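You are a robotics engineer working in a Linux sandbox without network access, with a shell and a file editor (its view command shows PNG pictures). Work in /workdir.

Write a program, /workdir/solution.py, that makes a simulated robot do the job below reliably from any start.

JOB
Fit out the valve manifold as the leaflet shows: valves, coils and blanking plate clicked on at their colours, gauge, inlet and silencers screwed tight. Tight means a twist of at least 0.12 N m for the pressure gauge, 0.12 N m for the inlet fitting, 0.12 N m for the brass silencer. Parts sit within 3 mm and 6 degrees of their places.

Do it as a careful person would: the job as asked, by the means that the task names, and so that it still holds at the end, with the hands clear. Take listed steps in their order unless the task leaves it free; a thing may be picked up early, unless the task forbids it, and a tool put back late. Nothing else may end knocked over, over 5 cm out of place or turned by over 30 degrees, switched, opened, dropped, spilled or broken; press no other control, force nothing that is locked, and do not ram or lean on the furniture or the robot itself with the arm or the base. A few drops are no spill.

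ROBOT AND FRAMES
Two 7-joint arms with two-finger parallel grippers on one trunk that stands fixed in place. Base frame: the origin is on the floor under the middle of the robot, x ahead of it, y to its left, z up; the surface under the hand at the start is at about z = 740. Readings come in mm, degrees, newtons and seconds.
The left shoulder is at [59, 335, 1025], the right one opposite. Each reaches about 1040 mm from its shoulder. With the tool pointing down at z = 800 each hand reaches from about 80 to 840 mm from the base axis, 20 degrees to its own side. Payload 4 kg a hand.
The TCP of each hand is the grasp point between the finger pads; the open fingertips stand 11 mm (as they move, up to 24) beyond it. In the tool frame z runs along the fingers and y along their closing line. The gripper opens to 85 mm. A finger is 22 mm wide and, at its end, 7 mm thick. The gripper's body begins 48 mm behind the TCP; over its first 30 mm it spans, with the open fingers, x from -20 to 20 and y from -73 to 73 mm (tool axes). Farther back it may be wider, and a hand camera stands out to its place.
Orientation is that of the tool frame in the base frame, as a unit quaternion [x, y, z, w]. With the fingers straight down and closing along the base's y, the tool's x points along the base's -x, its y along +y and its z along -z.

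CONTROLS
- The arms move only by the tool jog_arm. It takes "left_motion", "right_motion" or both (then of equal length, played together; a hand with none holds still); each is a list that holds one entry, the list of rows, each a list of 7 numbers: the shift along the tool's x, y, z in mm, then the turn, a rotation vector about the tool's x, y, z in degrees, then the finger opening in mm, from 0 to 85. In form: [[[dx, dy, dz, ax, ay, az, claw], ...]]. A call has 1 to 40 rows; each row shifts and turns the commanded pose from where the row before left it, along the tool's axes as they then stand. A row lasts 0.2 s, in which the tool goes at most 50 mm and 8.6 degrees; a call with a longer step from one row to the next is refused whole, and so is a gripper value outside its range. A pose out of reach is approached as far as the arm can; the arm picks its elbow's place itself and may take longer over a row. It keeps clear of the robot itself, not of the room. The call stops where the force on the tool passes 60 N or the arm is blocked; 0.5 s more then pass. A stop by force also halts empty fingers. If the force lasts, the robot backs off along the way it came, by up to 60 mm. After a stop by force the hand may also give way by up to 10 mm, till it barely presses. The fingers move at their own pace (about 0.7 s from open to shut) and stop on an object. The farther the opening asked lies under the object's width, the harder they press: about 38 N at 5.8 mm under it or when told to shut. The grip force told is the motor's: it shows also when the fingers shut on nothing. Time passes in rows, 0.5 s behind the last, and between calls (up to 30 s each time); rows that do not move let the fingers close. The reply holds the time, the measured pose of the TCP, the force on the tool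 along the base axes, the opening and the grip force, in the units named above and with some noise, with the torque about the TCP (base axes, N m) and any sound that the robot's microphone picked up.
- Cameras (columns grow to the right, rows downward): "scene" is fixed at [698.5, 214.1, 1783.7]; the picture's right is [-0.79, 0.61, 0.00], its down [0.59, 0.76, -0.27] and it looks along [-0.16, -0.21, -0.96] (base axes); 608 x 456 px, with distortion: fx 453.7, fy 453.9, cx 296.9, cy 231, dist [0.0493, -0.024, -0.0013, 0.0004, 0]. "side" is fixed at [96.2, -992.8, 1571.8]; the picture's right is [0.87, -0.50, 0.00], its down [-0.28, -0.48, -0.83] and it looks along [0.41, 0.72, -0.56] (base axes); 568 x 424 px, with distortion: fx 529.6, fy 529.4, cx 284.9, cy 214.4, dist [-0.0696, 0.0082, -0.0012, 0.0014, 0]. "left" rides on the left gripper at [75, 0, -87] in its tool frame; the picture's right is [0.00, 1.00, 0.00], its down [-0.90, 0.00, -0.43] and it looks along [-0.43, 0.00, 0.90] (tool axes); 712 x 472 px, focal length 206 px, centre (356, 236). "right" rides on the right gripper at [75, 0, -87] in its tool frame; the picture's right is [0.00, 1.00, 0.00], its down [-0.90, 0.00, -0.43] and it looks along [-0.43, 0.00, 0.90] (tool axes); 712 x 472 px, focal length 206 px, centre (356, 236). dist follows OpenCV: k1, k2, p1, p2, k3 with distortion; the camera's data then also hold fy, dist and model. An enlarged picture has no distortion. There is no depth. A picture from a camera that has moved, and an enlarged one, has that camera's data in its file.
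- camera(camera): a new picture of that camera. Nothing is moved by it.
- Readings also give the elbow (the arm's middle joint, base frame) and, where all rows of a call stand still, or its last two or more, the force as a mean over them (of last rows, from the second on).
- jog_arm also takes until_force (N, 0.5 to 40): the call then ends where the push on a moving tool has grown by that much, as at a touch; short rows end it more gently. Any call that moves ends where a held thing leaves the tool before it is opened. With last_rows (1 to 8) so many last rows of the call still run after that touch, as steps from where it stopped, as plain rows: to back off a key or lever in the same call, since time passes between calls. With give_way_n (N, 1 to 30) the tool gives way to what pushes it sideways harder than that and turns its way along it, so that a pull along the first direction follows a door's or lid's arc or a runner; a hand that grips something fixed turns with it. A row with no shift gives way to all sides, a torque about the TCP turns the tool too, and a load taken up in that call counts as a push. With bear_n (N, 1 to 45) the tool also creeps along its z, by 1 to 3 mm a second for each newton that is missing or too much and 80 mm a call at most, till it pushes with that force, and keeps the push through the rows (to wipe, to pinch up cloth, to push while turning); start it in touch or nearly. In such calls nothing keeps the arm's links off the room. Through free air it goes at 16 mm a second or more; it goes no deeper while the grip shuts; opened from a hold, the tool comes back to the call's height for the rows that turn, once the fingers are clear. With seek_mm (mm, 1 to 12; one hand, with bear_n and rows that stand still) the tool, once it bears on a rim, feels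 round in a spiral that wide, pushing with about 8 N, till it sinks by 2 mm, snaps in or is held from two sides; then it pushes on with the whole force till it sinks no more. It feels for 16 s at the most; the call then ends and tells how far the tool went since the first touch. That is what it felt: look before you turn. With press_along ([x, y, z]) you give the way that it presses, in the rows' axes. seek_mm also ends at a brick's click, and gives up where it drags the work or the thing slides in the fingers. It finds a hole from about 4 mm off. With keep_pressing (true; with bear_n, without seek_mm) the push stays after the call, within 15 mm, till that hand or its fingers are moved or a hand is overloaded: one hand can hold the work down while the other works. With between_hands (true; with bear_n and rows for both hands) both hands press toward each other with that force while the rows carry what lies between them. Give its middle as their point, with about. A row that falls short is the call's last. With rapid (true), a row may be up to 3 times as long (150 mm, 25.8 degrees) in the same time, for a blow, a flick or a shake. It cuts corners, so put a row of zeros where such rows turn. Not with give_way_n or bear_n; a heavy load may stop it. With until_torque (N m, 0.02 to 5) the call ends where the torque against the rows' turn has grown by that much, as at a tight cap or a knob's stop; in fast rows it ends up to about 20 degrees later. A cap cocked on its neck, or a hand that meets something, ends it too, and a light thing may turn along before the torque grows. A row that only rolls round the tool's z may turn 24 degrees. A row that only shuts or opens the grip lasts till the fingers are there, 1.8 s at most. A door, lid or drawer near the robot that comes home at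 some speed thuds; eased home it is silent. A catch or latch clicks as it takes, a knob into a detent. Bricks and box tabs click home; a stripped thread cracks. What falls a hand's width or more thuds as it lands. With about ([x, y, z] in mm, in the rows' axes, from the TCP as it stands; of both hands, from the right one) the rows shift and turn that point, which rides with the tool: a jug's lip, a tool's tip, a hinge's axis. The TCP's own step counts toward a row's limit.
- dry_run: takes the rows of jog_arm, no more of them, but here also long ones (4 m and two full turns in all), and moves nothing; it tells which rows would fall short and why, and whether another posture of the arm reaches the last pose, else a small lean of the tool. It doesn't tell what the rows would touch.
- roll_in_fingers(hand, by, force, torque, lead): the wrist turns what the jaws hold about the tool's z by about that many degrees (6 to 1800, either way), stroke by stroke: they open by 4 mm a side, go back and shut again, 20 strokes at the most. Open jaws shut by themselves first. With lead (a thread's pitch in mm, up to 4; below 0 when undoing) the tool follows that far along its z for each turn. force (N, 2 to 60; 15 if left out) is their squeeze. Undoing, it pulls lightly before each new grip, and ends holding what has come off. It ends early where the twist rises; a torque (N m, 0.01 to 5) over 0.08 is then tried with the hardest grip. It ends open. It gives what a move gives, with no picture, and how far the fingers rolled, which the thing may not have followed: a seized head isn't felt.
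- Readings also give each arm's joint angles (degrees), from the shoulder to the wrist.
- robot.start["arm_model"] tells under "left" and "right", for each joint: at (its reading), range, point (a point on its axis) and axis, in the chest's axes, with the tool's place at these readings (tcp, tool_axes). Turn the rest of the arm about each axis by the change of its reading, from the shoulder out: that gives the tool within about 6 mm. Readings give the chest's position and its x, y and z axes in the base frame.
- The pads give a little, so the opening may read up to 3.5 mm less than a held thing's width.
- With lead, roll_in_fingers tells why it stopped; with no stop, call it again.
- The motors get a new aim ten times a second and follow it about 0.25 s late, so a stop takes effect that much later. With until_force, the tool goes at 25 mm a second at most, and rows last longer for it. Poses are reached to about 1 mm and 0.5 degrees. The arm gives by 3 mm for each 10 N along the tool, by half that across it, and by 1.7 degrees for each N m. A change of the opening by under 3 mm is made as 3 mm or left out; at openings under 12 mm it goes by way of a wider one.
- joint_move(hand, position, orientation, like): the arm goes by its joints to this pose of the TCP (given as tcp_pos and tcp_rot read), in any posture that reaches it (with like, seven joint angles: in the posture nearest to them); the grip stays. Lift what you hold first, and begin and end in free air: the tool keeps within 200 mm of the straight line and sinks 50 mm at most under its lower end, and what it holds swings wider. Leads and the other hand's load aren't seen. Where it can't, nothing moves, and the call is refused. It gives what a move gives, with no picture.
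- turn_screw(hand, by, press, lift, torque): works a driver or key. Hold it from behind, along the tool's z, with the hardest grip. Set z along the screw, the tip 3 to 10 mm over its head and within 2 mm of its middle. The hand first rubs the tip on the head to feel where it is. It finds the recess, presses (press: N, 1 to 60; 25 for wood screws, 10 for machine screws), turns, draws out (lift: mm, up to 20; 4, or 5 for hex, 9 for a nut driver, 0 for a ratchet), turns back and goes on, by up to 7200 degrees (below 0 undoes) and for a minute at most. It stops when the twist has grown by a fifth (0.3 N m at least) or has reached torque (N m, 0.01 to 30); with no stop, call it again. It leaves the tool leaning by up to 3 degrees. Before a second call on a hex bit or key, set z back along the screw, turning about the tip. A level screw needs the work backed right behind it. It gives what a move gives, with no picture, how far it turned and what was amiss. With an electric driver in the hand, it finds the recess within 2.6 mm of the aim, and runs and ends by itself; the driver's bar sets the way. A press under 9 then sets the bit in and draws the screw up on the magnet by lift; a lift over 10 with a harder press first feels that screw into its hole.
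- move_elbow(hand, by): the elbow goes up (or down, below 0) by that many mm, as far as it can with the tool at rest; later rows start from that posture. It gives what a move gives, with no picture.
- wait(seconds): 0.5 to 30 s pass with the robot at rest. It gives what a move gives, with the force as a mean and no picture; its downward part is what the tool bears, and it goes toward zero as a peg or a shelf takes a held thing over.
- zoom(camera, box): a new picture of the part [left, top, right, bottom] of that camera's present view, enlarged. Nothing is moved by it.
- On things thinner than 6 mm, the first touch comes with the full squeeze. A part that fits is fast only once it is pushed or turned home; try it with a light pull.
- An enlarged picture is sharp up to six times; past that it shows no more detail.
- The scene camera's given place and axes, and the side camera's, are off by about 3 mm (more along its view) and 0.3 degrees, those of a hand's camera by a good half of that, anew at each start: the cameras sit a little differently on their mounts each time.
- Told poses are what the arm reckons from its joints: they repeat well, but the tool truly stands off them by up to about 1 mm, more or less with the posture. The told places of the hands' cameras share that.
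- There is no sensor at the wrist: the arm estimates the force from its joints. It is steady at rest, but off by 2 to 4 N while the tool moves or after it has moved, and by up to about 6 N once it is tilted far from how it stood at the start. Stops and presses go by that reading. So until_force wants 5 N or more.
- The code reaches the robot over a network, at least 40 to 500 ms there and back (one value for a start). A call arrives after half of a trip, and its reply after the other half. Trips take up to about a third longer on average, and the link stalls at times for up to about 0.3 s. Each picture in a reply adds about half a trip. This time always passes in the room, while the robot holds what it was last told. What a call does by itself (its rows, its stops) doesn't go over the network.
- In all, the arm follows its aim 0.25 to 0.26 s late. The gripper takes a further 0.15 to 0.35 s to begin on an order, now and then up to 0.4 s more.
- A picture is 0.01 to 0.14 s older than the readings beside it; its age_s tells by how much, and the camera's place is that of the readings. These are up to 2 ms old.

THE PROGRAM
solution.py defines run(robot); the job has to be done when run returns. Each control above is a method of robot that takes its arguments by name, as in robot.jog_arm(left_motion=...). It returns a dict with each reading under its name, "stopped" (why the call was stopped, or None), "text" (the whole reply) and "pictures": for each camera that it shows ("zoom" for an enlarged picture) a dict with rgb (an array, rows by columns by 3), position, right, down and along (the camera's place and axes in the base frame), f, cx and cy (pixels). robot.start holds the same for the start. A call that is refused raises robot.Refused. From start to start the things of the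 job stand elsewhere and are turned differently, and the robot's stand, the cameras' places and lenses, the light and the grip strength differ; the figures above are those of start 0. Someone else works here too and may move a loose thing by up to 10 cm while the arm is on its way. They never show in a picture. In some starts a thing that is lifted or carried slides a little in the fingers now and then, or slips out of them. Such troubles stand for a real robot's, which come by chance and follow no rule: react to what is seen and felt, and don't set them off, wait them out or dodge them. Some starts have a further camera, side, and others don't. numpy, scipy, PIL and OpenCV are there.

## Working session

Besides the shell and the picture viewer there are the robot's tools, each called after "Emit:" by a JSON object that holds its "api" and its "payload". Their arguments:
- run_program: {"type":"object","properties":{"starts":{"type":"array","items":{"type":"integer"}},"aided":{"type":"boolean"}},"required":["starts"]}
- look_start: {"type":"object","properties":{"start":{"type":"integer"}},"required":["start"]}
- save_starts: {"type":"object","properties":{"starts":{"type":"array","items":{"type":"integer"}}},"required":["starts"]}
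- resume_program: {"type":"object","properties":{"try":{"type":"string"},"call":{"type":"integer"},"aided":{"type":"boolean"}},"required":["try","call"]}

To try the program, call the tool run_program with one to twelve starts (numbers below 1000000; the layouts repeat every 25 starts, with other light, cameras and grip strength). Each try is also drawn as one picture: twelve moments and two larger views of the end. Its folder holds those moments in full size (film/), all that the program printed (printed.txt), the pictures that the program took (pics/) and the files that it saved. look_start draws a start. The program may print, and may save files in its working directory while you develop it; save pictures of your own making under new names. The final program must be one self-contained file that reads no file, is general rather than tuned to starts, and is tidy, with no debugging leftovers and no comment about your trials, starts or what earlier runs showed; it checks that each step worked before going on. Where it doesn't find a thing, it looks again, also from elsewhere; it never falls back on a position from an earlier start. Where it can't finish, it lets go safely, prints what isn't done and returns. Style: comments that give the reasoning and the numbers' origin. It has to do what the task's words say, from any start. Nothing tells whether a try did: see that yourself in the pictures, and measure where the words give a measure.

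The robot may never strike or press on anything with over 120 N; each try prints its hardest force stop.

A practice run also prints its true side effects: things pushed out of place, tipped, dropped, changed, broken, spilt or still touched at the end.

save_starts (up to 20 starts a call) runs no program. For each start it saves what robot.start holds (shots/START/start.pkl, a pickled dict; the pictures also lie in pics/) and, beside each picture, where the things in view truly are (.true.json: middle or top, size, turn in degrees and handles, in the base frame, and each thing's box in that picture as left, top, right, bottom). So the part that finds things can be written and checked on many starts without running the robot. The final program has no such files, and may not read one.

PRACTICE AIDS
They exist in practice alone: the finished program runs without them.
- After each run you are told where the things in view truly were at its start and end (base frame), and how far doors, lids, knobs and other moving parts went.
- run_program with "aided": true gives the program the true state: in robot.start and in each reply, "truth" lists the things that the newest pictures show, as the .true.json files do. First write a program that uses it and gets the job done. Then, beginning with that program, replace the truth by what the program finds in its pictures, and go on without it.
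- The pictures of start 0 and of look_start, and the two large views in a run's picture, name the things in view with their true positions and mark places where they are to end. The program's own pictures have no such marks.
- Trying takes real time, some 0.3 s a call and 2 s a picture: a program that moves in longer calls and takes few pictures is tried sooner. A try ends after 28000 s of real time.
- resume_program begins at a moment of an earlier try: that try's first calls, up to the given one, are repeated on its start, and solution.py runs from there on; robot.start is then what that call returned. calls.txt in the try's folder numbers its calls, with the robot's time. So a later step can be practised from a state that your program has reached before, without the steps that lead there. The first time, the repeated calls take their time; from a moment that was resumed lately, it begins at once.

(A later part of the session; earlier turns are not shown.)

Emit:
{"api": "run_program", "payload": {"starts": [7,9,10,11], "aided": true}}

```text
start 7: the program ran to its end; ended at 2410 s after 1117 calls; force stops 0; side effects: none; picture: runs/018_start7/film.png
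truly, at the start (base frame, mm): inlet fitting middle [526.0, -165.0, 751.0], turned -7.0 degrees; pressure gauge middle [618.0, 243.0, 759.0], turned -146.0 degrees; brass silencer middle [465.0, 137.0, 750.0], turned -27.0 degrees; brass silencer middle [578.0, 89.0, 750.0], turned -115.0 degrees; red valve middle [700.0, -50.0, 751.0], turned 142.0 degrees; yellow valve middle [778.0, -230.0, 751.0], turned 9.0 degrees; green valve middle [709.0, 111.0, 751.0], turned 120.0 degrees; blanking plate middle [757.0, -135.0, 748.0], turned 74.0 degrees; red coil middle [685.0, -352.0, 753.0], turned 77.0 degrees; yellow coil middle [512.0, -253.0, 753.0], turned -77.0 degrees; green coil middle [681.0, -401.0, 753.0], turned 17.0 degrees
truly, at the end (base frame, mm): inlet fitting middle [617.0, 35.0, 776.0], turned -90.0 degrees; pressure gauge middle [691.0, -37.0, 767.0], turned -126.0 degrees; brass silencer middle [591.0, -268.0, 781.0], turned 14.0 degrees; brass silencer middle [643.0, -268.0, 781.0], turned -45.0 degrees; red valve middle [617.0, -90.0, 797.0], turned -90.0 degrees; yellow valve middle [617.0, -130.0, 797.0], turned -90.0 degrees; green valve middle [617.0, -170.0, 797.0], turned -91.0 degrees; blanking plate middle [645.0, -221.0, 776.0], turned 149.0 degrees; red coil middle [634.0, -90.0, 811.0], turned -27.0 degrees; yellow coil middle [634.0, -130.0, 811.0], turned 166.0 degrees; green coil middle [634.0, -170.0, 811.0], turned 118.0 degrees; rod end middle [547.0, 465.0, 748.0], turned -90.0 degrees; blue cap middle [547.0, 540.0, 745.0], turned -90.0 degrees; rod end middle [617.0, 465.0, 748.0], turned -90.0 degrees; blue cap middle [627.0, 540.0, 745.0], turned -90.0 degrees; rod end middle [687.0, 465.0, 748.0], turned -90.0 degrees
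7.5]
1428 yellow valve: TEST DROP at [ 644.  -135.   840.3]
1620 green valve: TEST DROP at [ 598.5 -198.4  842.1]
1745 blanking plate: TEST DROP at [ 624.2 -215.6  843. ]
1755 blanking plate: there is no room to take it
1755 blanking plate: there is no room to take it
1755 blanking plate: there is no room to take it
1755 blanking plate: there is no room to take it
1755 blanking plate: there is no room to take it
1755 blanking plate: there is no room to take it
1755 blanking plate: there is no room to take it
1755 blanking plate: there is no room to take it
1755 blanking plate: there is no room to take it
1755 blanking plate: there is no room to take it
1755 blanking plate: there is no room to take it
1755 blanking plate: there is no room to take it
1755 blanking plate: there is no room to take it
1822 red coil: TEST DROP at [608.9 -56.  841.6]
1957 red coil: it doesn't go in
2068 yellow coil: TEST DROP at [ 668.4 -138.8  841.2]
2118 yellow coil: the left arm can't reach the pose
2250 green coil: TEST DROP at [ 628.7 -180.7  841.4]
2378 pressure gauge: there is no room to take it
2378 pressure gauge: there is no room to take it
2378 pressure gauge: there is no room to take it
2378 pressure gauge: there is no room to take it
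2378 pressure gauge: there is no room to take it
2378 pressure gauge: there is no room to take it
2378 pressure gauge: there is no room to take it
2378 pressure gauge: there is no room to take it
2378 pressure gauge: there is no room to take it
2378 pressure gauge: there is no room to take it
2378 pressure gauge: there is no room to take it
2378 pressure gauge: there is no room to take it
2378 pressure gauge: there is no room to take it
2378 pressure gauge: there is no room to take it
2378 blanking plate: there is no room to take it
2378 blanking plate: there is no room to take it
2378 blanking plate: there is no room to take it
2378 blanking plate: there is no room to take it
2378 blanking plate: there is no room to take it
2378 blanking plate: there is no room to take it
2378 blanking plate: there is no room to take it
2378 blanking plate: there is no room to take it
2378 blanking plate: there is no room to take it
2378 blanking plate: there is no room to take it
2378 blanking plate: there is no room to take it
2378 blanking plate: there is no room to take it
2378 blanking plate: there is no room to take it
2378 blanking plate: there is no room to take it
2410 Not done: pressure gauge, blanking plate
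t 2410 calls 1117 pics 240 cpu 650

start 9: the program ran to its end; ended at 2740 s after 1082 calls; force stops 0; side effects: none; picture: runs/018_start9/film.png
truly, at the start (base frame, mm): inlet fitting middle [741.0, 79.0, 751.0], turned 173.0 degrees; pressure gauge middle [741.0, 199.0, 759.0], turned 76.0 degrees; brass silencer middle [569.0, 272.0, 750.0], turned -164.0 degrees; brass silencer middle [500.0, -3.0, 750.0], turned -173.0 degrees; red valve middle [754.0, -107.0, 751.0], turned -29.0 degrees; yellow valve middle [762.0, -339.0, 751.0], turned 39.0 degrees; green valve middle [773.0, -55.0, 751.0], turned -173.0 degrees; blanking plate middle [724.0, -171.0, 748.0], turned 109.0 degrees; red coil middle [655.0, -376.0, 753.0], turned -112.0 degrees; yellow coil middle [574.0, -384.0, 753.0], turned 152.0 degrees; green coil middle [502.0, -382.0, 753.0], turned -82.0 degrees
truly, at the end (base frame, mm): inlet fitting middle [617.0, 35.0, 776.0], turned 16.0 degrees; pressure gauge middle [617.0, -25.0, 779.0], turned -101.0 degrees; brass silencer middle [543.0, -146.0, 750.0], turned -97.0 degrees; brass silencer middle [591.0, -268.0, 781.0], turned -8.0 degrees; red valve middle [617.0, -90.0, 797.0], turned -90.0 degrees; yellow valve middle [617.0, -130.0, 797.0], turned -90.0 degrees; green valve middle [617.0, -170.0, 797.0], turned -90.0 degrees; blanking plate middle [617.0, -210.0, 776.0], turned -90.0 degrees; red coil middle [634.0, -90.0, 811.0], turned -43.0 degrees; yellow coil middle [634.0, -130.0, 811.0], turned 105.0 degrees; green coil middle [634.0, -170.0, 811.0], turned -76.0 degrees; rod end middle [547.0, 465.0, 748.0], turned -90.0 degrees; blue cap middle [547.0, 540.0, 745.0], turned -90.0 degrees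; rod end middle [617.0, 465.0, 748.0], turned -90.0 degrees; blue cap middle [627.0, 540.0, 745.0], turned -90.0 degrees; rod end middle [687.0, 465.0, 748.0], turned -90.0 degrees
130 rear silencer: TEST DROP at [ 631.5 -208.3  813. ]
239 rear silencer: there is no room to take it
239 rear silencer: there is no room to take it
239 rear silencer: there is no room to take it
239 rear silencer: there is no room to take it
239 rear silencer: there is no room to take it
239 rear silencer: there is no room to take it
239 rear silencer: there is no room to take it
239 rear silencer: there is no room to take it
239 rear silencer: there is no room to take it
239 rear silencer: there is no room to take it
239 rear silencer: there is no room to take it
239 rear silencer: there is no room to take it
343 front silencer: TEST DROP at [ 582.7 -223.3  814.5]
657 inlet fitting: TEST DROP at [616.9  26.4 816.7]
889 pressure gauge: TEST DROP at [592.5 -68.3 817.5]
1165 red valve: TEST DROP at [ 595.7 -109.7  817.6]
1375 yellow valve: TEST DROP at [632.4 -97.1 840.4]
1618 green valve: TEST DROP at [ 620.7 -132.6  840.2]
1809 blanking plate: there is no room to take it
1809 blanking plate: there is no room to take it
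1809 blanking plate: there is no room to take it
1809 blanking plate: there is no room to take it
1809 blanking plate: there is no room to take it
1809 blanking plate: there is no room to take it
1809 blanking plate: there is no room to take it
1809 blanking plate: there is no room to take it
1809 blanking plate: there is no room to take it
1809 blanking plate: there is no room to take it
1809 blanking plate: there is no room to take it
1809 blanking plate: there is no room to take it
1873 red coil: TEST DROP at [671.3 -58.6 841.7]
2021 red coil: it doesn't go in
2137 yellow coil: TEST DROP at [ 645.2 -156.5  841.6]
2254 green coil: TEST DROP at [ 662.3 -153.   841.6]
2527 rear silencer: there is no room to take it
2527 rear silencer: there is no room to take it
2527 rear silencer: there is no room to take it
2527 rear silencer: there is no room to take it
2527 rear silencer: there is no room to take it
2527 rear silencer: there is no room to take it
2527 rear silencer: there is no room to take it
2527 rear silencer: there is no room to take it
2527 rear silencer: there is no room to take it
2527 rear silencer: there is no room to take it
2527 rear silencer: there is no room to take it
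2527 rear silencer: there is no room to take it
2527 rear silencer: there is no room to take it
2613 blanking plate: TEST DROP at [ 597.2 -189.5  843.5]
2740 Not done: rear silencer
t 2740 calls 1082 pics 236 cpu 657

start 10: the program ran to its end; ended at 1998 s after 859 calls; force stops 0; side effects: none; picture: runs/018_start10/film.png
truly, at the start (base frame, mm): inlet fitting middle [436.0, 334.0, 751.0], turned 38.0 degrees; pressure gauge middle [709.0, 276.0, 759.0], turned -69.0 degrees; brass silencer middle [638.0, 360.0, 750.0], turned 117.0 degrees; brass silencer middle [392.0, 149.0, 750.0], turned 64.0 degrees; red valve middle [745.0, 23.0, 769.0], turned -102.0 degrees; yellow valve middle [757.0, -205.0, 751.0], turned -2.0 degrees; green valve middle [723.0, 193.0, 751.0], turned 10.0 degrees; blanking plate middle [759.0, -85.0, 748.0], turned 30.0 degrees; red coil middle [677.0, -251.0, 753.0], turned -109.0 degrees; yellow coil middle [601.0, -266.0, 753.0], turned 74.0 degrees; green coil middle [682.0, -400.0, 753.0], turned 0.0 degrees
truly, at the end (base frame, mm): inlet fitting middle [617.0, 135.0, 776.0], turned -106.0 degrees; pressure gauge middle [617.0, 75.0, 779.0], turned 109.0 degrees; brass silencer middle [591.0, -168.0, 781.0], turned 165.0 degrees; brass silencer middle [643.0, -168.0, 781.0], turned 45.0 degrees; red valve middle [617.0, 10.0, 797.0], turned -90.0 degrees; yellow valve middle [617.0, -30.0, 797.0], turned -90.0 degrees; green valve middle [617.0, -70.0, 797.0], turned -90.0 degrees; blanking plate middle [617.0, -110.0, 776.0], turned -90.0 degrees; red coil middle [634.0, 10.0, 811.0], turned -169.0 degrees; yellow coil middle [634.0, -30.0, 811.0], turned -106.0 degrees; green coil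 middle [624.0, -53.0, 809.0], turned 54.0 degrees; rod end middle [547.0, 565.0, 748.0], turned -90.0 degrees; blue cap middle [547.0, 640.0, 745.0], turned -90.0 degrees; rod end middle [617.0, 565.0, 748.0], turned -90.0 degrees; blue cap middle [627.0, 640.0, 745.0], turned -90.0 degrees; rod end middle [687.0, 565.0, 748.0], turned -90.0 degrees
123 rear silencer: TEST DROP at [623.  -84.1 814.4]
389 front silencer: TEST DROP at [ 617.9 -157.4  816.1]
617 inlet fitting: TEST DROP at [629.8 135.5 817.9]
811 pressure gauge: TEST DROP at [595.5  92.3 817. ]
1013 red valve: TEST DROP at [626.4   2.8 817.4]
1124 red valve: it slipped out of the fingers
1214 yellow valve: TEST DROP at [619.1 -50.6 842.1]
1411 green valve: TEST DROP at [629.7 -93.6 842.2]
1621 blanking plate: TEST DROP at [ 586.9 -149.9  846.1]
1778 red coil: it slipped out of the fingers
1867 yellow coil: TEST DROP at [658.7  -5.2 841.6]
1958 green coil: TEST DROP at [603.3 -46.1 841.1]
1968 green coil: there is no room to take it
1968 green coil: there is no room to take it
1968 green coil: there is no room to take it
1968 green coil: there is no room to take it
1968 green coil: there is no room to take it
1968 green coil: there is no room to take it
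1968 green coil: there is no room to take it
1968 green coil: there is no room to take it
1968 green coil: there is no room to take it
1968 green coil: there is no room to take it
1968 green coil: there is no room to take it
1968 green coil: there is no room to take it
1968 green coil: there is no room to take it
1968 green coil: there is no room to take it
1968 green coil: there is no room to take it
1968 green coil: there is no room to take it
1968 green coil: there is no room to take it
1968 green coil: there is no room to take it
1968 green coil: there is no room to take it
1968 green coil: there is no room to take it
1968 green coil: there is no room to take it
1968 green coil: there is no room to take it
1968 green coil: there is no room to take it
1968 green coil: there is no room to take it
1968 green coil: there is no room to take it
1968 green coil: there is no room to take it
1968 green coil: there is no room to take it
1998 Not done: green coil
t 1998 calls 859 pics 170 cpu 444

start 11: the program ran to its end; ended at 3938 s after 1881 calls; force stops 0; side effects: none; picture: runs/018_start11/film.png
truly, at the start (base frame, mm): inlet fitting middle [734.0, 274.0, 751.0], turned 55.0 degrees; pressure gauge middle [582.0, 360.0, 766.0], turned -90.0 degrees; brass silencer middle [540.0, 252.0, 752.0], turned -91.0 degrees; brass silencer middle [485.0, 230.0, 750.0], turned 78.0 degrees; red valve middle [737.0, 18.0, 751.0], turned -24.0 degrees; yellow valve middle [724.0, -168.0, 751.0], turned -135.0 degrees; green valve middle [705.0, 163.0, 751.0], turned -165.0 degrees; blanking plate middle [663.0, -69.0, 748.0], turned -17.0 degrees; red coil middle [592.0, -254.0, 753.0], turned 155.0 degrees; yellow coil middle [355.0, -159.0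, 753.0], turned 176.0 degrees; green coil middle [542.0, -279.0, 753.0], turned -5.0 degrees
truly, at the end (base frame, mm): inlet fitting middle [567.0, 185.0, 776.0], turned 180.0 degrees; pressure gauge middle [567.0, 125.0, 779.0], turned 37.0 degrees; brass silencer middle [541.0, -118.0, 781.0], turned -75.0 degrees; brass silencer middle [593.0, -118.0, 781.0], turned -57.0 degrees; red valve middle [567.0, 60.0, 797.0], turned -90.0 degrees; yellow valve middle [567.0, 20.0, 797.0], turned -90.0 degrees; green valve middle [567.0, -20.0, 797.0], turned -90.0 degrees; blanking plate middle [567.0, -60.0, 776.0], turned -90.0 degrees; red coil middle [584.0, 60.0, 811.0], turned 89.0 degrees; yellow coil middle [584.0, 20.0, 811.0], turned 37.0 degrees; green coil middle [584.0, -20.0, 811.0], turned -112.0 degrees; rod end middle [497.0, 615.0, 748.0], turned -90.0 degrees; rod end middle [567.0, 615.0, 748.0], turned -90.0 degrees; blue cap middle [497.0, 690.0, 745.0], turned -90.0 degrees; green gear shaft middle [547.0, -717.0, 788.0], turned -90.0 degrees; rod end middle [637.0, 615.0, 748.0], turned -90.0 degrees
154 rear silencer: TEST DROP at [561.3 -58.5 814.5]
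412 front silencer: the fingers did not close on it
510 front silencer: TEST DROP at [546.2 -70.  816.7]
800 inlet fitting: TEST DROP at [554.3 153.9 817.9]
808 inlet fitting: there is no room to take it
808 inlet fitting: there is no room to take it
808 inlet fitting: there is no room to take it
808 inlet fitting: there is no room to take it
808 inlet fitting: there is no room to take it
808 inlet fitting: there is no room to take it
808 inlet fitting: there is no room to take it
808 inlet fitting: there is no room to take it
808 inlet fitting: there is no room to take it
808 inlet fitting: there is no room to take it
808 inlet fitting: there is no room to take it
808 inlet fitting: there is no room to take it
884 pressure gauge: TEST DROP at [605.  101.4 817.3]
994 pressure gauge: held like this it can't be put in
1111 pressure gauge: it doesn't go in
1221 pressure gauge: it doesn't go in
1326 pressure gauge: it doesn't go in
1438 pressure gauge: it doesn't go in
1554 pressure gauge: it doesn't go in
1661 pressure gauge: it doesn't go in
1768 pressure gauge: it doesn't go in
1887 pressure gauge: it doesn't go in
1994 pressure gauge: it doesn't go in
2110 pressure gauge: it doesn't go in
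2221 pressure gauge: it doesn't go in
2372 red valve: TEST DROP at [572.6  88.1 815.9]
2535 yellow valve: TEST DROP at [524.7 -23.5 842. ]
2801 green valve: TEST DROP at [519.   -2.4 842. ]
2928 blanking plate: TEST DROP at [514.7 -62.7 843.2]
3013 blanking plate: it slipped out of the fingers
3072 red coil: TEST DROP at [552.7  99.4 842.3]
3154 red coil: it doesn't go in
3252 yellow coil: TEST DROP at [610.9  49.5 841.5]
3276 yellow coil: it is no longer where it was
3402 yellow coil: it is not in its seat
3468 green coil: TEST DROP at [623.2 -39.1 840.6]
3773 pressure gauge: it is not in its seat
3938 The manifold is fitted out.
t 3938 calls 1881 pics 400 cpu 1173
```

```bash
cd /workdir; for r in 7 9 10 11; do python dev/lg.py 018_start$r 0 5000 1 | grep -v "no step" | awk '/no room/{ if(!(($4 $5) in s)){s[$4 $5]=1; print}} ' ; done; python dev/lg.py 018_start7 700 1100 1 | grep -E "gauge|shove|no step|yaw -1[0-9][0-9]" | cut -c1-170 | uniq | head -12
```

```text
1099 #430 >> pressure gauge: there is no room to take it
1755 #749 >> blanking plate: there is no room to take it
239 #106 >> rear silencer: there is no room to take it
1809 #644 >> blanking plate: there is no room to take it
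1968 #855 >> green coil: there is no room to take it
808 #287 >> inlet fitting: there is no room to take it
813 #330 -> near [618.2 242.1 759.6] [617.9 242.6 740.2] z[0 0 100] x[100 2 0] ERR [-0.1 -0.4 0.7] truth tilt 0 yaw -146.0 q0.73/1.65 o061
813 #331 -> no step
813 #331 shove inlet fitting
881 #359 -> near [618.7 242.3 759.6] [617.9 242.7 740.2] z[0 0 100] x[100 3 0] ERR [-0.1 -0.3 0.7] truth tilt 0 yaw -146.0 q0.73/1.65 o070
1069 #399 -> near [617.9 242.7 759.7] [618. 243.7 739.6] z[0 0 100] x[100 6 0] ERR [0. 0.7 0.1] truth tilt 0 yaw -146.0 q0.82/1.74 o075
1089 #411 >> pressure gauge: TEST DROP at [626. 14. 817.1]
1099 #430 -> near [682.5 -46.1 760.1] [705.8 -44.3 770.8] z[-93 -6 -37] x[5 -100 3] ERR [0.8 -0.4 -0.4] truth tilt 106 yaw -119.0 q0.57/1.39 o085
1099 #430 -> no step
1099 #430 shove pressure gauge
1099 #430 >> pressure gauge: there is no room to take it
1099 #430 -> no step
1099 #430 shove pressure gauge
```

```bash
cd /workdir && ls && wc -l src/* && cat dev/build.sh && cat src/a_head.py src/b_shapes.py
```

```text
dev
pics
runs
shots
solution.py
src
start0
v
   65 src/a_head.py
  187 src/b_shapes.py
  321 src/c_see.py
  235 src/d_arm.py
  222 src/e_plan.py
  517 src/f_job.py
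 1547 total
#!/bin/bash
cd /workdir; cat src/[a-f]_*.py > solution.py; [ "$1" = debug ] && { echo; echo "DROPS = ${2:-0}"; cat dev/debug.py; } >> solution.py; python -m py_compile solution.py && rm -rf __pycache__ && wc -l solution.py
"""Fit out the valve manifold.

Each part is found in the hand cameras' pictures by matching a small solid model, carried to its
seat (by way of a free spot on the table where it has to be turned or handed over), and then
screwed tight or pressed until it clicks. Lengths are in mm, angles in degrees, forces in N.
"""
from collections import Counter, namedtuple
from contextlib import contextmanager, suppress
from dataclasses import dataclass, field
from functools import cache
from itertools import product

import cv2
import numpy as np
from scipy.spatial.transform import Rotation

X, Y, Z = np.eye(3)
inv, norm = np.linalg.inv, np.linalg.norm


class Setback(Exception):
    """A step did not work out; the hand is empty and the step may be tried again."""


# ------------------------------------------------------------------ poses, as 4 x 4 matrices

def unit(v):
    return np.asarray(v, float) / norm(v, axis=-1, keepdims=True)


def pose(axes=np.eye(3), place=(0, 0, 0)):
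    matrix = np.eye(4)
    matrix[:3, :3], matrix[:3, 3] = axes, place
    return matrix


def shift(*by):
    return pose(place=np.ravel(by))


def turn(vector):
    return pose(Rotation.from_rotvec(vector, degrees=True).as_matrix())


def turn_of(matrix):
    return Rotation.from_matrix(matrix[..., :3, :3]).as_rotvec(degrees=True)


def swing(source, target):
    """The shortest turn that takes one direction to another."""
    return pose(Rotation.align_vectors([target], [source])[0].as_matrix())


def about(point, motion):
    return shift(point) @ motion @ shift(-np.asarray(point))


def apply(matrix, points):
    return np.asarray(points, float) @ matrix[:3, :3].T + matrix[:3, 3]


def gap(a, b):
    """Distance and angle between two poses."""
    return norm(a[:3, 3] - b[:3, 3]), norm(turn_of(inv(a) @ b))


# ------------------------------------------------------------------ what things look like

# Mean and spread of (log red/green, log blue/green, log brightness), all taken relative to the
# table top, which cancels a camera's colour cast. Sampled from hand-camera pictures.
COLOURS = {
    "table": ((0.00, 0.00, -0.10), (0.02, 0.02, 0.22)),
    "grey": ((0.05, -0.03, -0.12), (0.03, 0.03, 0.28)),
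    "white": ((0.08, -0.08, 0.18), (0.03, 0.03, 0.20)),
    "dark": ((0.05, -0.01, -0.55), (0.03, 0.03, 0.17)),
    "black": ((0.03, -0.01, -1.05), (0.05, 0.05, 0.22)),
    "red": ((1.03, 0.00, 0.00), (0.20, 0.05, 0.30)),
    "yellow": ((0.26, -1.12, 0.10), (0.04, 0.22, 0.30)),
    "green": ((-0.63, -0.43, -0.36), (0.15, 0.10, 0.25)),
    "blue": ((-0.23, 0.43, -0.40), (0.12, 0.09, 0.40)),
    "brass": ((0.20, -0.48, -0.15), (0.045, 0.10, 0.30)),
    "shaded brass": ((0.18, -0.30, -0.68), (0.05, 0.08, 0.33)),
    "brown": ((0.31, -0.52, -0.38), (0.035, 0.07, 0.17)),
    "steel": ((0.05, -0.03, -0.45), (0.03, 0.03, 0.50)),
    "mirror": ((0.00, 0.00, 0.00), (9.00, 9.00, 9.00)),       # may show any colour
}
INDEX = {name: i for i, name in enumerate(COLOURS)}


def oblong(length, width, bevel=0.0):
    corners = [(length / 2 - bevel, width / 2), (length / 2, width / 2 - bevel)]
    return np.vstack([np.multiply(corners, signs) for signs in product((1, -1), repeat=2)])


def disc(diameter, corners=24):
    angles = np.arange(corners) * 2 * np.pi / corners
    return np.c_[np.cos(angles), np.sin(angles)] * diameter / 2


def hexagon(flats):
    return disc(flats / np.cos(np.pi / 6), 6)


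def solid(colour, section, bottom, top, at=(0, 0), taper=1.0, bevel=0.0):
    """A convex prism along z, as its colour and its corners."""
    inset = 1 - bevel / np.abs(section).max(0)
    rings = [(bottom, inset), (bottom + bevel, 1), (top - bevel, taper), (top, taper * inset)]
    return INDEX[colour], np.unique(np.vstack(
        [np.c_[section * scale + at, np.full(len(section), z)] for z, scale in rings]), axis=0)


@dataclass
class Grip:
    """A line through a part along which the pads can close on it."""
    point: tuple
    axis: np.ndarray
    width: float
    cost: float = 0.0
    depths: tuple = (6, 4, 2)     # how far the fingertips may pass the line, best first
    asides: tuple = (0, 4, -4)    # how far off the pads' middle the line may be


@dataclass(eq=False)
class Shape:
    key: str                      # the colour by which the thing is first spotted
    solids: list
    steady: tuple = (-Z,)         # what may point down when we put it on the table
    other: tuple = ()             # what else may point down after a fall
    sides: int = 1                # how many turns about z look alike
    grips: tuple = ()

    def __post_init__(self):
        self.corners = np.vstack([corners for _, corners in self.solids])
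        self.height = self.corners[:, 2].max()
        self.middle = Z * self.height / 2
        self.radius = norm(self.corners - self.middle, axis=1).max()
        self.rests = []
        for down in (*self.steady, *self.other):
            laid = swing(down, -Z) @ shift(-self.middle)
            self.rests.append(shift(0, 0, -apply(laid, self.corners)[:, 2].min()) @ laid)


# All sizes were measured in enlarged pictures. A part's origin is under its foot, z is up as
# mounted, and x points to the back of the manifold. A hexagon has its corners along x.
ROUND = 24
PINS = ((-18, 10), (8, 7))        # x and diameter; being unlike, they key valves and plate
STUD = solid("brass", disc(12.7), 0, 9, bevel=1.2)
BY_THE_STUD = Grip((0, 0, 4.5), X, 12.7, cost=0.7, depths=(5, 3), asides=(8, -8))
FOOTPRINT = oblong(64, 22, bevel=0.6)
SOCKETS = [solid("dark", disc(size + 2), 0, 0, (x, 0)) for x, size in PINS]
FLAT = (6, 3, 0, -2)              # on a flat face the tips need not reach the middle

SILENCER = Shape(
    "brown", [STUD, solid("brass", hexagon(21), 9, 21, bevel=0.7),
              solid("brown", disc(18.8), 21, 43, taper=0.8, bevel=0.7)],
    steady=[unit((0, -1, 0.14))], other=[-Z, Z], sides=6,
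    grips=[Grip((0, 0, 16), X, 24.2), Grip((0, 0, 16), Y, 21),
           Grip((0, 0, 34), X, 16.6, cost=0.5),
           Grip((0, 0, 21.5), Z, 43, cost=0.6), BY_THE_STUD])
INLET = Shape(
    "blue", [STUD, solid("steel", hexagon(22), 9, 25, bevel=0.7), solid("mirror", hexagon(20.6), 25, 25),
             solid("blue", disc(18), 25, 33, bevel=0.7)],
    steady=[-Y], other=[-Z, Z], sides=6,
    grips=[Grip((0, 0, 17), X, 25.4), Grip((0, 0, 17), Y, 22), Grip((0, 0, 16.5), Z, 33, cost=0.6),
           BY_THE_STUD])
GAUGE = Shape(
    "black", [STUD, solid("brass", disc(18), 9, 19), solid("black", disc(40), 19, 39, bevel=1.3),
              solid("white", disc(36.5), 39, 39)],
    steady=[-Z, -Y], other=[Z, unit((0, -1, -0.7))], sides=ROUND,
    grips=[Grip((0, 0, 29), X, 40), Grip((0, 0, 19.5), Z, 39, cost=0.7, asides=(0, 7, -7))])
PLATE = Shape(
    "black", [solid("black", FOOTPRINT, 0, 16, bevel=0.6),
              solid("white", oblong(10.5, 16.5), 16, 16, (-24, 0))],
    steady=[-Z, Y, -Y], other=[Z],
    grips=[Grip((0, 0, 8), X, 64, depths=FLAT[1:]), Grip((0, 0, 8), Y, 22, 0.1, FLAT[1:]),
           Grip((0, 0, 8), Z, 16, 0.1, FLAT[1:])])


def valve(colour):
    return Shape(
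        colour, [solid("grey", FOOTPRINT, 0, 24, bevel=0.5), solid(colour, FOOTPRINT, 24, 30, bevel=0.5),
                 *(solid("blue", disc(10.2), 30, 35, (x, 0), bevel=0.5) for x in (-23, -10)),
                 solid("mirror", disc(9), 30, 56.7, (17, 0)),
                 solid("steel", disc(9), 56.7, 58, (17, 0), taper=0.7), *SOCKETS],
        steady=[-Z, Y, -Y], other=[X, -X],
        grips=[Grip((0, 0, 17), X, 64, depths=FLAT), Grip((0, 0, 17), Y, 22, 0.05, FLAT),
               Grip((-14, 0, 17.5), Z, 35, cost=0.4)])


def coil(colour):
    return Shape(
        colour, [solid("black", disc(24), 0, 14, bevel=0.5), solid(colour, disc(24), 14, 26, bevel=0.5)],
        steady=[-Z, -Y], other=[Z], sides=ROUND,
        grips=[Grip((0, 0, 15), X, 24), Grip((0, 0, 13), Z, 26, cost=0.5, asides=(0, 7, -7))])


# The manifold's origin is on the table under its middle; x points back and y to the left.
DECK = 28
STATIONS = {"red": 30, "yellow": -10, "green": -50, "black": -90}
PORTS = {"inlet": (0, 155), "gauge": (0, 95), "rear": (26, -148), "front": (-26, -148)}
MANIFOLD = Shape("red", [
    solid("grey", oblong(95, 360), 0, DECK, bevel=1.2),
    *(solid("grey", oblong(24, 22), 0, 4, (0, y)) for y in (-191, 191)),
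    *(solid("grey", disc(8), 4, 7, (0, y)) for y in (-191, 191)),
    *(solid("dark", disc(15.4), DECK, DECK, at) for at in PORTS.values()),
    *(solid(colour, oblong(11, 22), DECK, DECK, (-40.5, y)) for colour, y in STATIONS.items()),
    *(solid("brass", disc(size), DECK - 1.2, DECK + 7.8, (x, y), bevel=1.2)
      for y in STATIONS.values() for x, size in PINS)])
HOLDER_HOLES = list(product((35, -35), (31, -31)))
HOLDER = Shape("dark", [
    solid("dark", oblong(110, 100), 0, 16.5),
    *(solid("dark", oblong(24, 22), 0, 4, (0, y)) for y in (-61, 61)),
    *(solid("grey", disc(8), 4, 7, (0, y)) for y in (-61, 61)),
    *(solid("black", disc(15), 16.5, 16.5, at) for at in HOLDER_HOLES)])


def tip(opening):
    """How far the fingertips stand beyond the TCP: they swing on links 57 mm long."""
    return np.sqrt(57.15 ** 2 - (opening / 2 - 4.9) ** 2) - 32.2


def pads(opening):
    """The two pads in the tool frame: 22 x 37 x 7.5 with the front corners rounded."""
    rounding = 5.0
    face = [(side * (11 - rounding + rounding * np.cos(a)), rounding * (np.sin(a) - 1))
            for side in (1, -1) for a in np.radians(range(0, 91, 15))] + [(11, -37), (-11, -37)]
    return Shape("black", [
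        (INDEX["black"], np.array([(x, side * (opening / 2 + y), tip(opening) + z)
                                   for x, z in face for y in (0, 7.5)])) for side in (1, -1)])


def hand_boxes(width, opening):
    """Boxes (tool frame, lowest and highest corner) round the hand as it shuts from `opening`.

    The first four are the fingers; sizes are from the robot's data and from pictures of the hand.
    """
    front, knuckle, inner, outer = tip(width), tip(opening) - 38, width / 2, opening / 2
    pairs = [((-11, inner, front - 6.5), (11, outer + 7.5, front)),
             ((-11, inner, knuckle), (11, outer + 13.5, front - 6.5)),
             ((-19, inner + 2, -48), (19, outer + 33, knuckle))]
    boxes = [np.sort(np.multiply(box, (1, side, 1)), axis=0) for box in pairs for side in (1, -1)]
    return boxes + [np.array(box) for box in (
        ((-20, -75, -100), (20, 75, -48)),        # links
        ((-57, -15, -130), (98, 15, -87)),        # camera and connector
        ((-46, -46, -330), (46, 46, -100)))]      # wrist


def hand_shape(opening):
    """What of the hand can be in its own camera's way."""
    return Shape("black", [(INDEX["black"], np.array(list(product(*box.T))))
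                           for box in hand_boxes(opening, opening)[:7]])
```

```bash
cd /workdir && cat src/c_see.py
```

```text
# ------------------------------------------------------------------ seeing

class Picture:
    """A picture, its camera, and how well each pixel suits each of the COLOURS."""

    def __init__(self, rgb, eye, focal, centre, tint):
        self.rgb, self.eye, self.focal, self.centre, self.tint = rgb, eye, focal, centre, tint
        self.smooth = cv2.GaussianBlur(rgb.astype(np.float32), (0, 0), 0.8)
        # The offset keeps the grain of black things from reading as colour.
        logs = np.log((self.smooth + 20) / (tint + 20)).astype(np.float32)
        bright = logs.max(2)
        # The table or the manifold always fills the brighter part of a picture.
        self.features = np.dstack([logs[..., 0] - logs[..., 1], logs[..., 2] - logs[..., 1],
                                   bright - np.percentile(bright[::4, ::4], 75)])
        misfit = [np.square((self.features - np.float32(mean)) / np.float32(spread)).sum(2)
                  for mean, spread in COLOURS.values()]
        self.suits = 1 / (1 + np.square(np.array(misfit) / 6))
        self.suits[INDEX["brass"]] = self.suits[[INDEX["brass"], INDEX["shaded brass"]]].max(0)

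    def shrunk(self, by):
        size = np.maximum(np.rint(np.array(self.rgb.shape[1::-1]) * by), 1).astype(int)
        rgb = cv2.resize(self.rgb, size, interpolation=cv2.INTER_AREA)
        return Picture(rgb, self.eye, self.focal * by, (self.centre + 0.5) * by - 0.5, self.tint)

    def project(self, points):
        local = (points - self.eye[:3, 3]) @ self.eye[:3, :3]
        return self.centre + self.focal * local[..., :2] / np.maximum(local[..., 2:], 1.0)

    def on_level(self, pixels, height):
        slopes = (np.asarray(pixels, float) - self.centre) / self.focal
        rays = slopes @ self.eye[:3, :2].T + self.eye[:3, 2]
        return self.eye[:3, 3] + rays * (height - self.eye[2, 3]) / np.minimum(rays[..., 2:], -0.05)

    def scale(self, point):
        """Pixels to the mm at that point."""
        return self.focal / max((point - self.eye[:3, 3]) @ self.eye[:3, 2], 1.0)

    def shows(self, points, margin=0):
        pixels = self.project(points)
        return ((pixels >= margin) & (pixels <= np.array(self.rgb.shape[1::-1]) - 1 - margin)).all(-1)

    def outlines(self, shape, place):
        """Colour, corners and pixels of each solid's outline, from the hindmost to the foremost."""
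        level = apply(inv(place), self.eye[:3, 3])[2]
        found = []
        for colour, corners in shape.solids:
            low, high = corners[:, 2].min(), corners[:, 2].max()
            points = apply(place, corners)
            pixels = self.project(points)
            hull = cv2.convexHull(pixels.astype(np.float32), returnPoints=False)[:, 0]
            depth = max(low - level, level - high, 0), abs(level - (low + high) / 2)
            found.append((depth, colour, points[hull], pixels[hull]))
        return [entry[1:] for entry in sorted(found, key=lambda entry: entry[0], reverse=True)]

    def paint(self, bodies):
        """The colour that each pixel would have if only these (shape, pose) pairs were there."""
        canvas = np.zeros(self.rgb.shape[:2], np.uint8)
        for shape, place in bodies:
            for colour, _, pixels in self.outlines(shape, place):
                fill(canvas, pixels, colour)
        return canvas


def fill(canvas, polygon, value):
    cv2.fillConvexPoly(canvas, np.rint(np.clip(polygon, -3e4, 3e4) * 8).astype(np.int32), value, shift=3)


def sample(image, pixels, method=cv2.INTER_LINEAR):
    return cv2.remap(image, pixels.astype(np.float32), None, method, borderMode=cv2.BORDER_REPLICATE)


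def evidence(picture, known):
    """Per colour and pixel: how much better that colour explains the pixel than what is known."""
    logs = np.log(picture.suits + 0.03)
    explained = np.take_along_axis(logs, picture.paint(known)[None].astype(int), 0)[0]
    return logs - np.maximum(explained, logs[INDEX["table"]])


def match(picture, gains, shape, poses, reach):
    """Slide each pose's drawing by up to `reach` mm; give (score in mm2, pose), best first."""
    scale = picture.scale(apply(poses[0], shape.middle))
    centre = picture.project(apply(poses[0], shape.middle))
    extent = max(abs(picture.project(apply(place, shape.corners)) - centre).max() for place in poses)
    half, slide = int(min(extent, 200)) + 2, int(reach * scale) + 1
    corner = np.rint(centre).astype(int) - half
    size = 2 * (half + slide)
    move = np.c_[np.eye(2), slide - corner]
    windows = {colour: cv2.warpAffine(gains[colour], move, (size, size)) for colour, _ in shape.solids}
    results = []
    for place in poses:
        drawing = np.zeros((2 * half, 2 * half), np.uint8)
        for colour, _, pixels in picture.outlines(shape, place):
            fill(drawing, pixels - corner, colour)
        scores = sum(cv2.matchTemplate(window, np.float32(drawing == colour), cv2.TM_CCORR)
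                     for colour, window in windows.items())
        _, score, _, best = cv2.minMaxLoc(scores)
        middle = apply(place, shape.middle)
        moved = picture.on_level(picture.project(middle) + best - slide, middle[2])
        results.append((score / scale ** 2, shift(moved - middle) @ place))
    return sorted(results, key=lambda result: -result[0])


def edge_points(picture, shape, place, hidden):
    """Points on the visible outlines, their outward normals, and the colours on either side."""
    outlines = picture.outlines(shape, place)
    owners = np.zeros(picture.rgb.shape[:2], np.uint8)
    spacing = max(4.0, picture.scale(apply(place, shape.middle)))
    points, normals, numbers = [], [], []
    for number, (_, corners, pixels) in enumerate(outlines, 1):
        fill(owners, pixels, number)
        sides = np.roll(pixels, -1, 0) - pixels
        ends = np.r_[0, np.cumsum(norm(sides, axis=1))]
        steps = np.interp(np.arange(spacing / 2, min(ends[-1], 2e4), spacing), ends, range(len(ends)))
        side, share = steps.astype(int), (steps % 1)[:, None]
        points.append(corners[side] * (1 - share) + np.roll(corners, -1, 0)[side] * share)
        normals.append(unit(sides[side, ::-1] * (1, -1)))
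        numbers.append(np.full(len(side), number))
    points, normals, numbers = map(np.concatenate, (points, normals, numbers))
    pixels = picture.project(points)
    colours = np.array([INDEX["table"]] + [colour for colour, _, _ in outlines])
    inner, outer = (sample(owners, (pixels + by * normals)[None], cv2.INTER_NEAREST)[0] for by in (-2, 2.5))
    keep = ((inner == numbers) & (outer < numbers) & (colours[inner] != colours[outer])
            & picture.shows(points, 4) & (sample(hidden, pixels[None], cv2.INTER_NEAREST)[0] == 0))
    return points[keep], normals[keep], colours[inner[keep]], colours[outer[keep]]


def find_edges(picture, points, normals, inner, outer, window):
    """Along each normal, the offset in pixels and the strength of the likeliest edge."""
    offsets = np.arange(-int(window) - 4, int(window) + 5)
    line = picture.project(points)[:, None] + offsets[:, None] * normals[:, None]
    profile = np.sqrt(sample(picture.smooth, line) + 20)
    slope = norm(np.gradient(profile, axis=1), axis=2)
    suits = np.array([sample(layer, line) for layer in picture.suits])
    rows = np.arange(len(points))
    inside = suits[inner, rows]
    # Beyond the thing, or in a mirror, there may be anything: it is enough that its own colour ends.
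    mirror, table = INDEX["mirror"], INDEX["table"]
    ended = (1 - inside * (inner != mirror)[:, None]) * np.isin(outer, (table, mirror))[:, None]
    outside = np.maximum(suits[outer, rows] * (outer != mirror)[:, None], ended)
    sides = np.roll(inside, 3, 1) * np.roll(outside, -3, 1)
    peaks = (slope >= np.roll(slope, 1, 1)) & (slope >= np.roll(slope, -1, 1)) & (abs(offsets) <= window + 1)
    strength = np.tanh(slope / 0.25) * np.sqrt(sides) * peaks
    best = (strength * np.exp(-np.square(offsets / window) / 2))[:, 1:-1].argmax(1) + 1
    before, at, after = (slope[rows, best + k] for k in (-1, 0, 1))
    between = np.clip((after - before) / (2 * (2 * at - before - after) + 1e-6), -0.5, 0.5)
    return offsets[best] + between, strength[rows, best]


def fit(picture, shape, place, spread, covers=(), axes=np.eye(3), reach=4.0):
    """Pull a pose onto the picture's edges; give it and the share of its outline that was found.

    `spread` tells how far the pose may be off: three shifts and three turns along `axes`.
    `covers` are bodies that may hide the thing.
    """
    hidden = cv2.dilate(picture.paint(covers), np.ones((7, 7), np.uint8))
    stiffness = np.diag(1 / np.square(np.maximum(spread, 1e-3)))
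    total, quality = np.zeros(6), 0.0
    for share in (1, 1, 0.6, 0.4, 0.25, 0.15, 0.15):
        points, normals, inner, outer = edge_points(picture, shape, place, hidden)
        if len(points) < 10:
            return place, 0.0
        scale = picture.scale(points.mean(0))
        window = max(reach * share * scale, 2.0)
        offsets, strength = find_edges(picture, points, normals, inner, outer, window)
        middle = apply(place, shape.middle)
        motions = [*axes.T, *(np.radians(np.cross(axis, points - middle)) for axis in axes.T)]
        pixels = picture.project(points)
        slopes = np.array([((picture.project(points + 0.1 * motion) - pixels) * normals).sum(1) / 0.1
                           for motion in motions]).T
        step = np.zeros(6)
        for _ in range(5):
            misses = offsets - slopes @ step
            weights = strength / (1 + np.square(misses / (0.4 * window))) ** 2
            # Neighbouring points err together, so each counts as good to only 0.5 mm.
            weighted = slopes.T * weights / (0.5 * scale) ** 2
            step = np.linalg.solve(weighted @ slopes + stiffness, weighted @ offsets - stiffness @ total)
        total += step
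        place = shift(axes @ step[:3]) @ about(middle, turn(axes @ step[3:])) @ place
        quality = np.mean(strength / (1 + (misses / max(0.5 * scale, 1.0)) ** 4))
    return place, quality


def agreement(picture, shape, place, covers=()):
    """How well, from 0 to 1, the pixels have the colours that the shape would give them."""
    drawing = picture.paint([(shape, place)]) * (picture.paint(covers) == 0)
    areas = [picture.suits[colour][drawing == colour] for colour in np.unique(drawing[drawing > 0])]
    # By the root of its area, so that a small label or collar counts too.
    weights = [np.sqrt(area.size) for area in areas]
    return np.average([area.mean() for area in areas], weights=weights) if areas else 0.0


Found = namedtuple("Found", "place quality score")


def judged_fit(picture, shape, place, spread, covers=(), axes=np.eye(3), reach=4.0):
    """A fit, scored by outline and colours together: about 1.2 to 1.8 for the right thing."""
    place, quality = fit(picture, shape, place, spread, covers, axes, reach)
    return Found(place, quality, quality + agreement(picture, shape, place, covers))


def by_label(picture, place, covers, likely):
    """The plate has one outline four ways round. Its label tells which, or else `likely` does."""
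    bare = picture.paint(covers) == 0

    def worth(way):
        drawing = picture.paint([(PLATE, way)]) * bare
        label, body = (picture.features[cv2.erode(np.uint8(drawing == INDEX[colour]), None) > 0, 2]
                       for colour in ("white", "black"))
        # Even in the shade the label is twice as bright as the rest; out of sight it says nothing.
        contrast = np.median(label) - np.median(body) - 0.35 if min(len(label), len(body)) > 30 else 0
        return contrast - gap(way, likely)[1] / 1e4

    return max((place @ about(PLATE.middle, turn(180 * axis)) for axis in (0 * X, X, Y, Z)), key=worth)


def fit_held(picture, shape, tool, held, covers):
    """Fit a part in the fingers. They centre and square it, but it may have slid or pivoted."""
    expected = tool @ held
    starts = [(expected, (1, 0.5, 1, 1, 2, 1), 3)]
    starts += [(shift(0, 0, -drop) @ expected, (3, 1, 3, 1, 2, 1), 4) for drop in (0, 4, 8)]
    starts += [(shift(0, 0, -drop) @ tool @ about(Z * 10, turn(Y * pivot)) @ held, (4, 1, 4, 2, 15, 2), 5)
               for drop, pivot in product((0, 5), (0, 12, -12))]

    def worth(found):
        """Mostly it stays as it was taken, so any change has to earn its place."""
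        slid = norm(apply(found.place, shape.middle) - apply(expected, shape.middle))
        return found.score - 0.008 * slid - 0.007 * gap(found.place, expected)[1]

    return max((judged_fit(picture, shape, start, spread, covers, tool[:3, :3], reach)
                for start, spread, reach in starts), key=worth)


def blobs(picture, gain, size, most):
    """Pixels at the middles of the strongest patches of a colour, about `size` pixels across."""
    blurred = cv2.GaussianBlur(np.maximum(gain, 0), (0, 0), size / 3)
    highest = cv2.dilate(blurred, np.ones((int(size) * 2 + 1,) * 2))
    rows, columns = np.nonzero((blurred == highest) & (blurred > 0.4))
    return np.c_[columns, rows][np.argsort(-blurred[rows, columns])[:most]]


def resting_guesses(picture, gains, shape, pixel, level, reach):
    """The likeliest ways for the shape to rest on that level near that pixel, best first."""
    guesses = []
    for rest in shape.rests:
        height = apply(rest, shape.middle)[2]
        spot = picture.on_level(pixel, level + height) - Z * height
        upright = abs(rest[2, 2]) > 0.99
        yaws = range(0, 360 // shape.sides if upright else 360, 15 if shape.sides > 1 else 10)
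        ranked = match(picture, gains, shape, [shift(spot) @ turn(Z * yaw) @ rest for yaw in yaws], reach)
        # The runner-up is the best of those that point another way.
        guesses += ranked[:1] + [guess for guess in ranked if gap(guess[1], ranked[0][1])[1] > 50][:1]
    return sorted(guesses, key=lambda guess: -guess[0])


def locate(picture, shape, near, levels, known, covers, last=None):
    """Fit the shape near that point. `levels` are the usual and the odd heights it may rest at."""
    coarse = picture.shrunk(min(0.9 / picture.scale(near), 1))
    gains, pixel = evidence(coarse, known), coarse.project(near)

    def guesses(heights, count):
        found = [guess for level in heights
                 for guess in resting_guesses(coarse, gains, shape, pixel, level, 16)]
        return [place for _, place in sorted(found, key=lambda guess: -guess[0])[:count]]

    def leaning(start):
        for reach in (7, 4):
            found = judged_fit(picture, shape, start, (5, 5, 4, 12, 12, 15), covers, reach=reach)
            start = found.place
        return found

    # One picture tells little of the height, so the thing is taken to rest on its level.
    starts = ([] if last is None else [last]) + guesses(levels[0], 4)
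    best = max((judged_fit(picture, shape, start, (5, 5, 0.5, 0, 0, 15), covers) for start in starts),
               key=lambda found: found.score)
    # Unless it fits clearly better leaning on something, as it may after a fall.
    tilted = [best.place]
    if best.quality < 0.6 and levels[1]:
        tilted += [about(apply(start, shape.middle), turn(lean)) @ start
                   for start in guesses(levels[0] + levels[1], 6) + starts[:1]
                   for lean in 25 * np.r_[[0 * X, X, -X, Y, -Y]]]
    other = max(map(leaning, tilted), key=lambda found: found.score)
    if other.score > best.score + 0.1:
        best = other
    if shape is PLATE:
        best = best._replace(place=by_label(picture, best.place, covers, starts[0]))
    return best


def find_manifold(picture, table):
    """The manifold's pose and how well it fits, starting from its red and green patches."""
    gains = evidence(picture, [])
    reds, greens = (picture.on_level(blobs(picture, gains[INDEX[colour]], 8, 8), table + DECK)
                    for colour in ("red", "green"))
    found = [(0.0, np.eye(4))]
    for red, green in product(reds, greens):
        if abs(norm(red - green) - (STATIONS["red"] - STATIONS["green"])) < 10:
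            left = unit(red - green)
            place = pose(np.c_[np.cross(left, Z), left, Z], red) @ shift(40.5, -STATIONS["red"], -DECK)
            for reach in (8, 4):
                place, quality = fit(picture, MANIFOLD, place, (5, 5, 5, 0, 0, 3), reach=reach)
            found.append((quality * agreement(picture, MANIFOLD, place), place))
    return max(found, key=lambda entry: entry[0])


NO_LEAFLET = (np.inf, 0, 0)


def find_leaflet(pictures, manifold):
    """The leaflet's foot and its two sides in the manifold's frame, by its long white streaks."""
    # Laid out in that frame, 2 mm to a cell, the streaks run along the rows.
    cells = np.array([[(x, y, 0.0) for y in range(-400, 400, 2)] for x in range(100, 350, 2)])
    points, white = apply(manifold, cells), np.zeros(cells.shape[:2], np.uint8)
    for picture in pictures:
        paper = np.uint8(picture.suits[INDEX["white"]] > picture.suits[INDEX["table"]] + 0.05)
        laid = sample(paper, picture.project(points), cv2.INTER_NEAREST) * picture.shows(points)
        white |= cv2.morphologyEx(laid, cv2.MORPH_OPEN, np.ones((1, 61), np.uint8), borderValue=0)
    streaks = cells[white > 0]
    if not len(streaks):
        return NO_LEAFLET
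    return streaks[:, 0].min(), streaks[:, 1].min(), streaks[:, 1].max()
```

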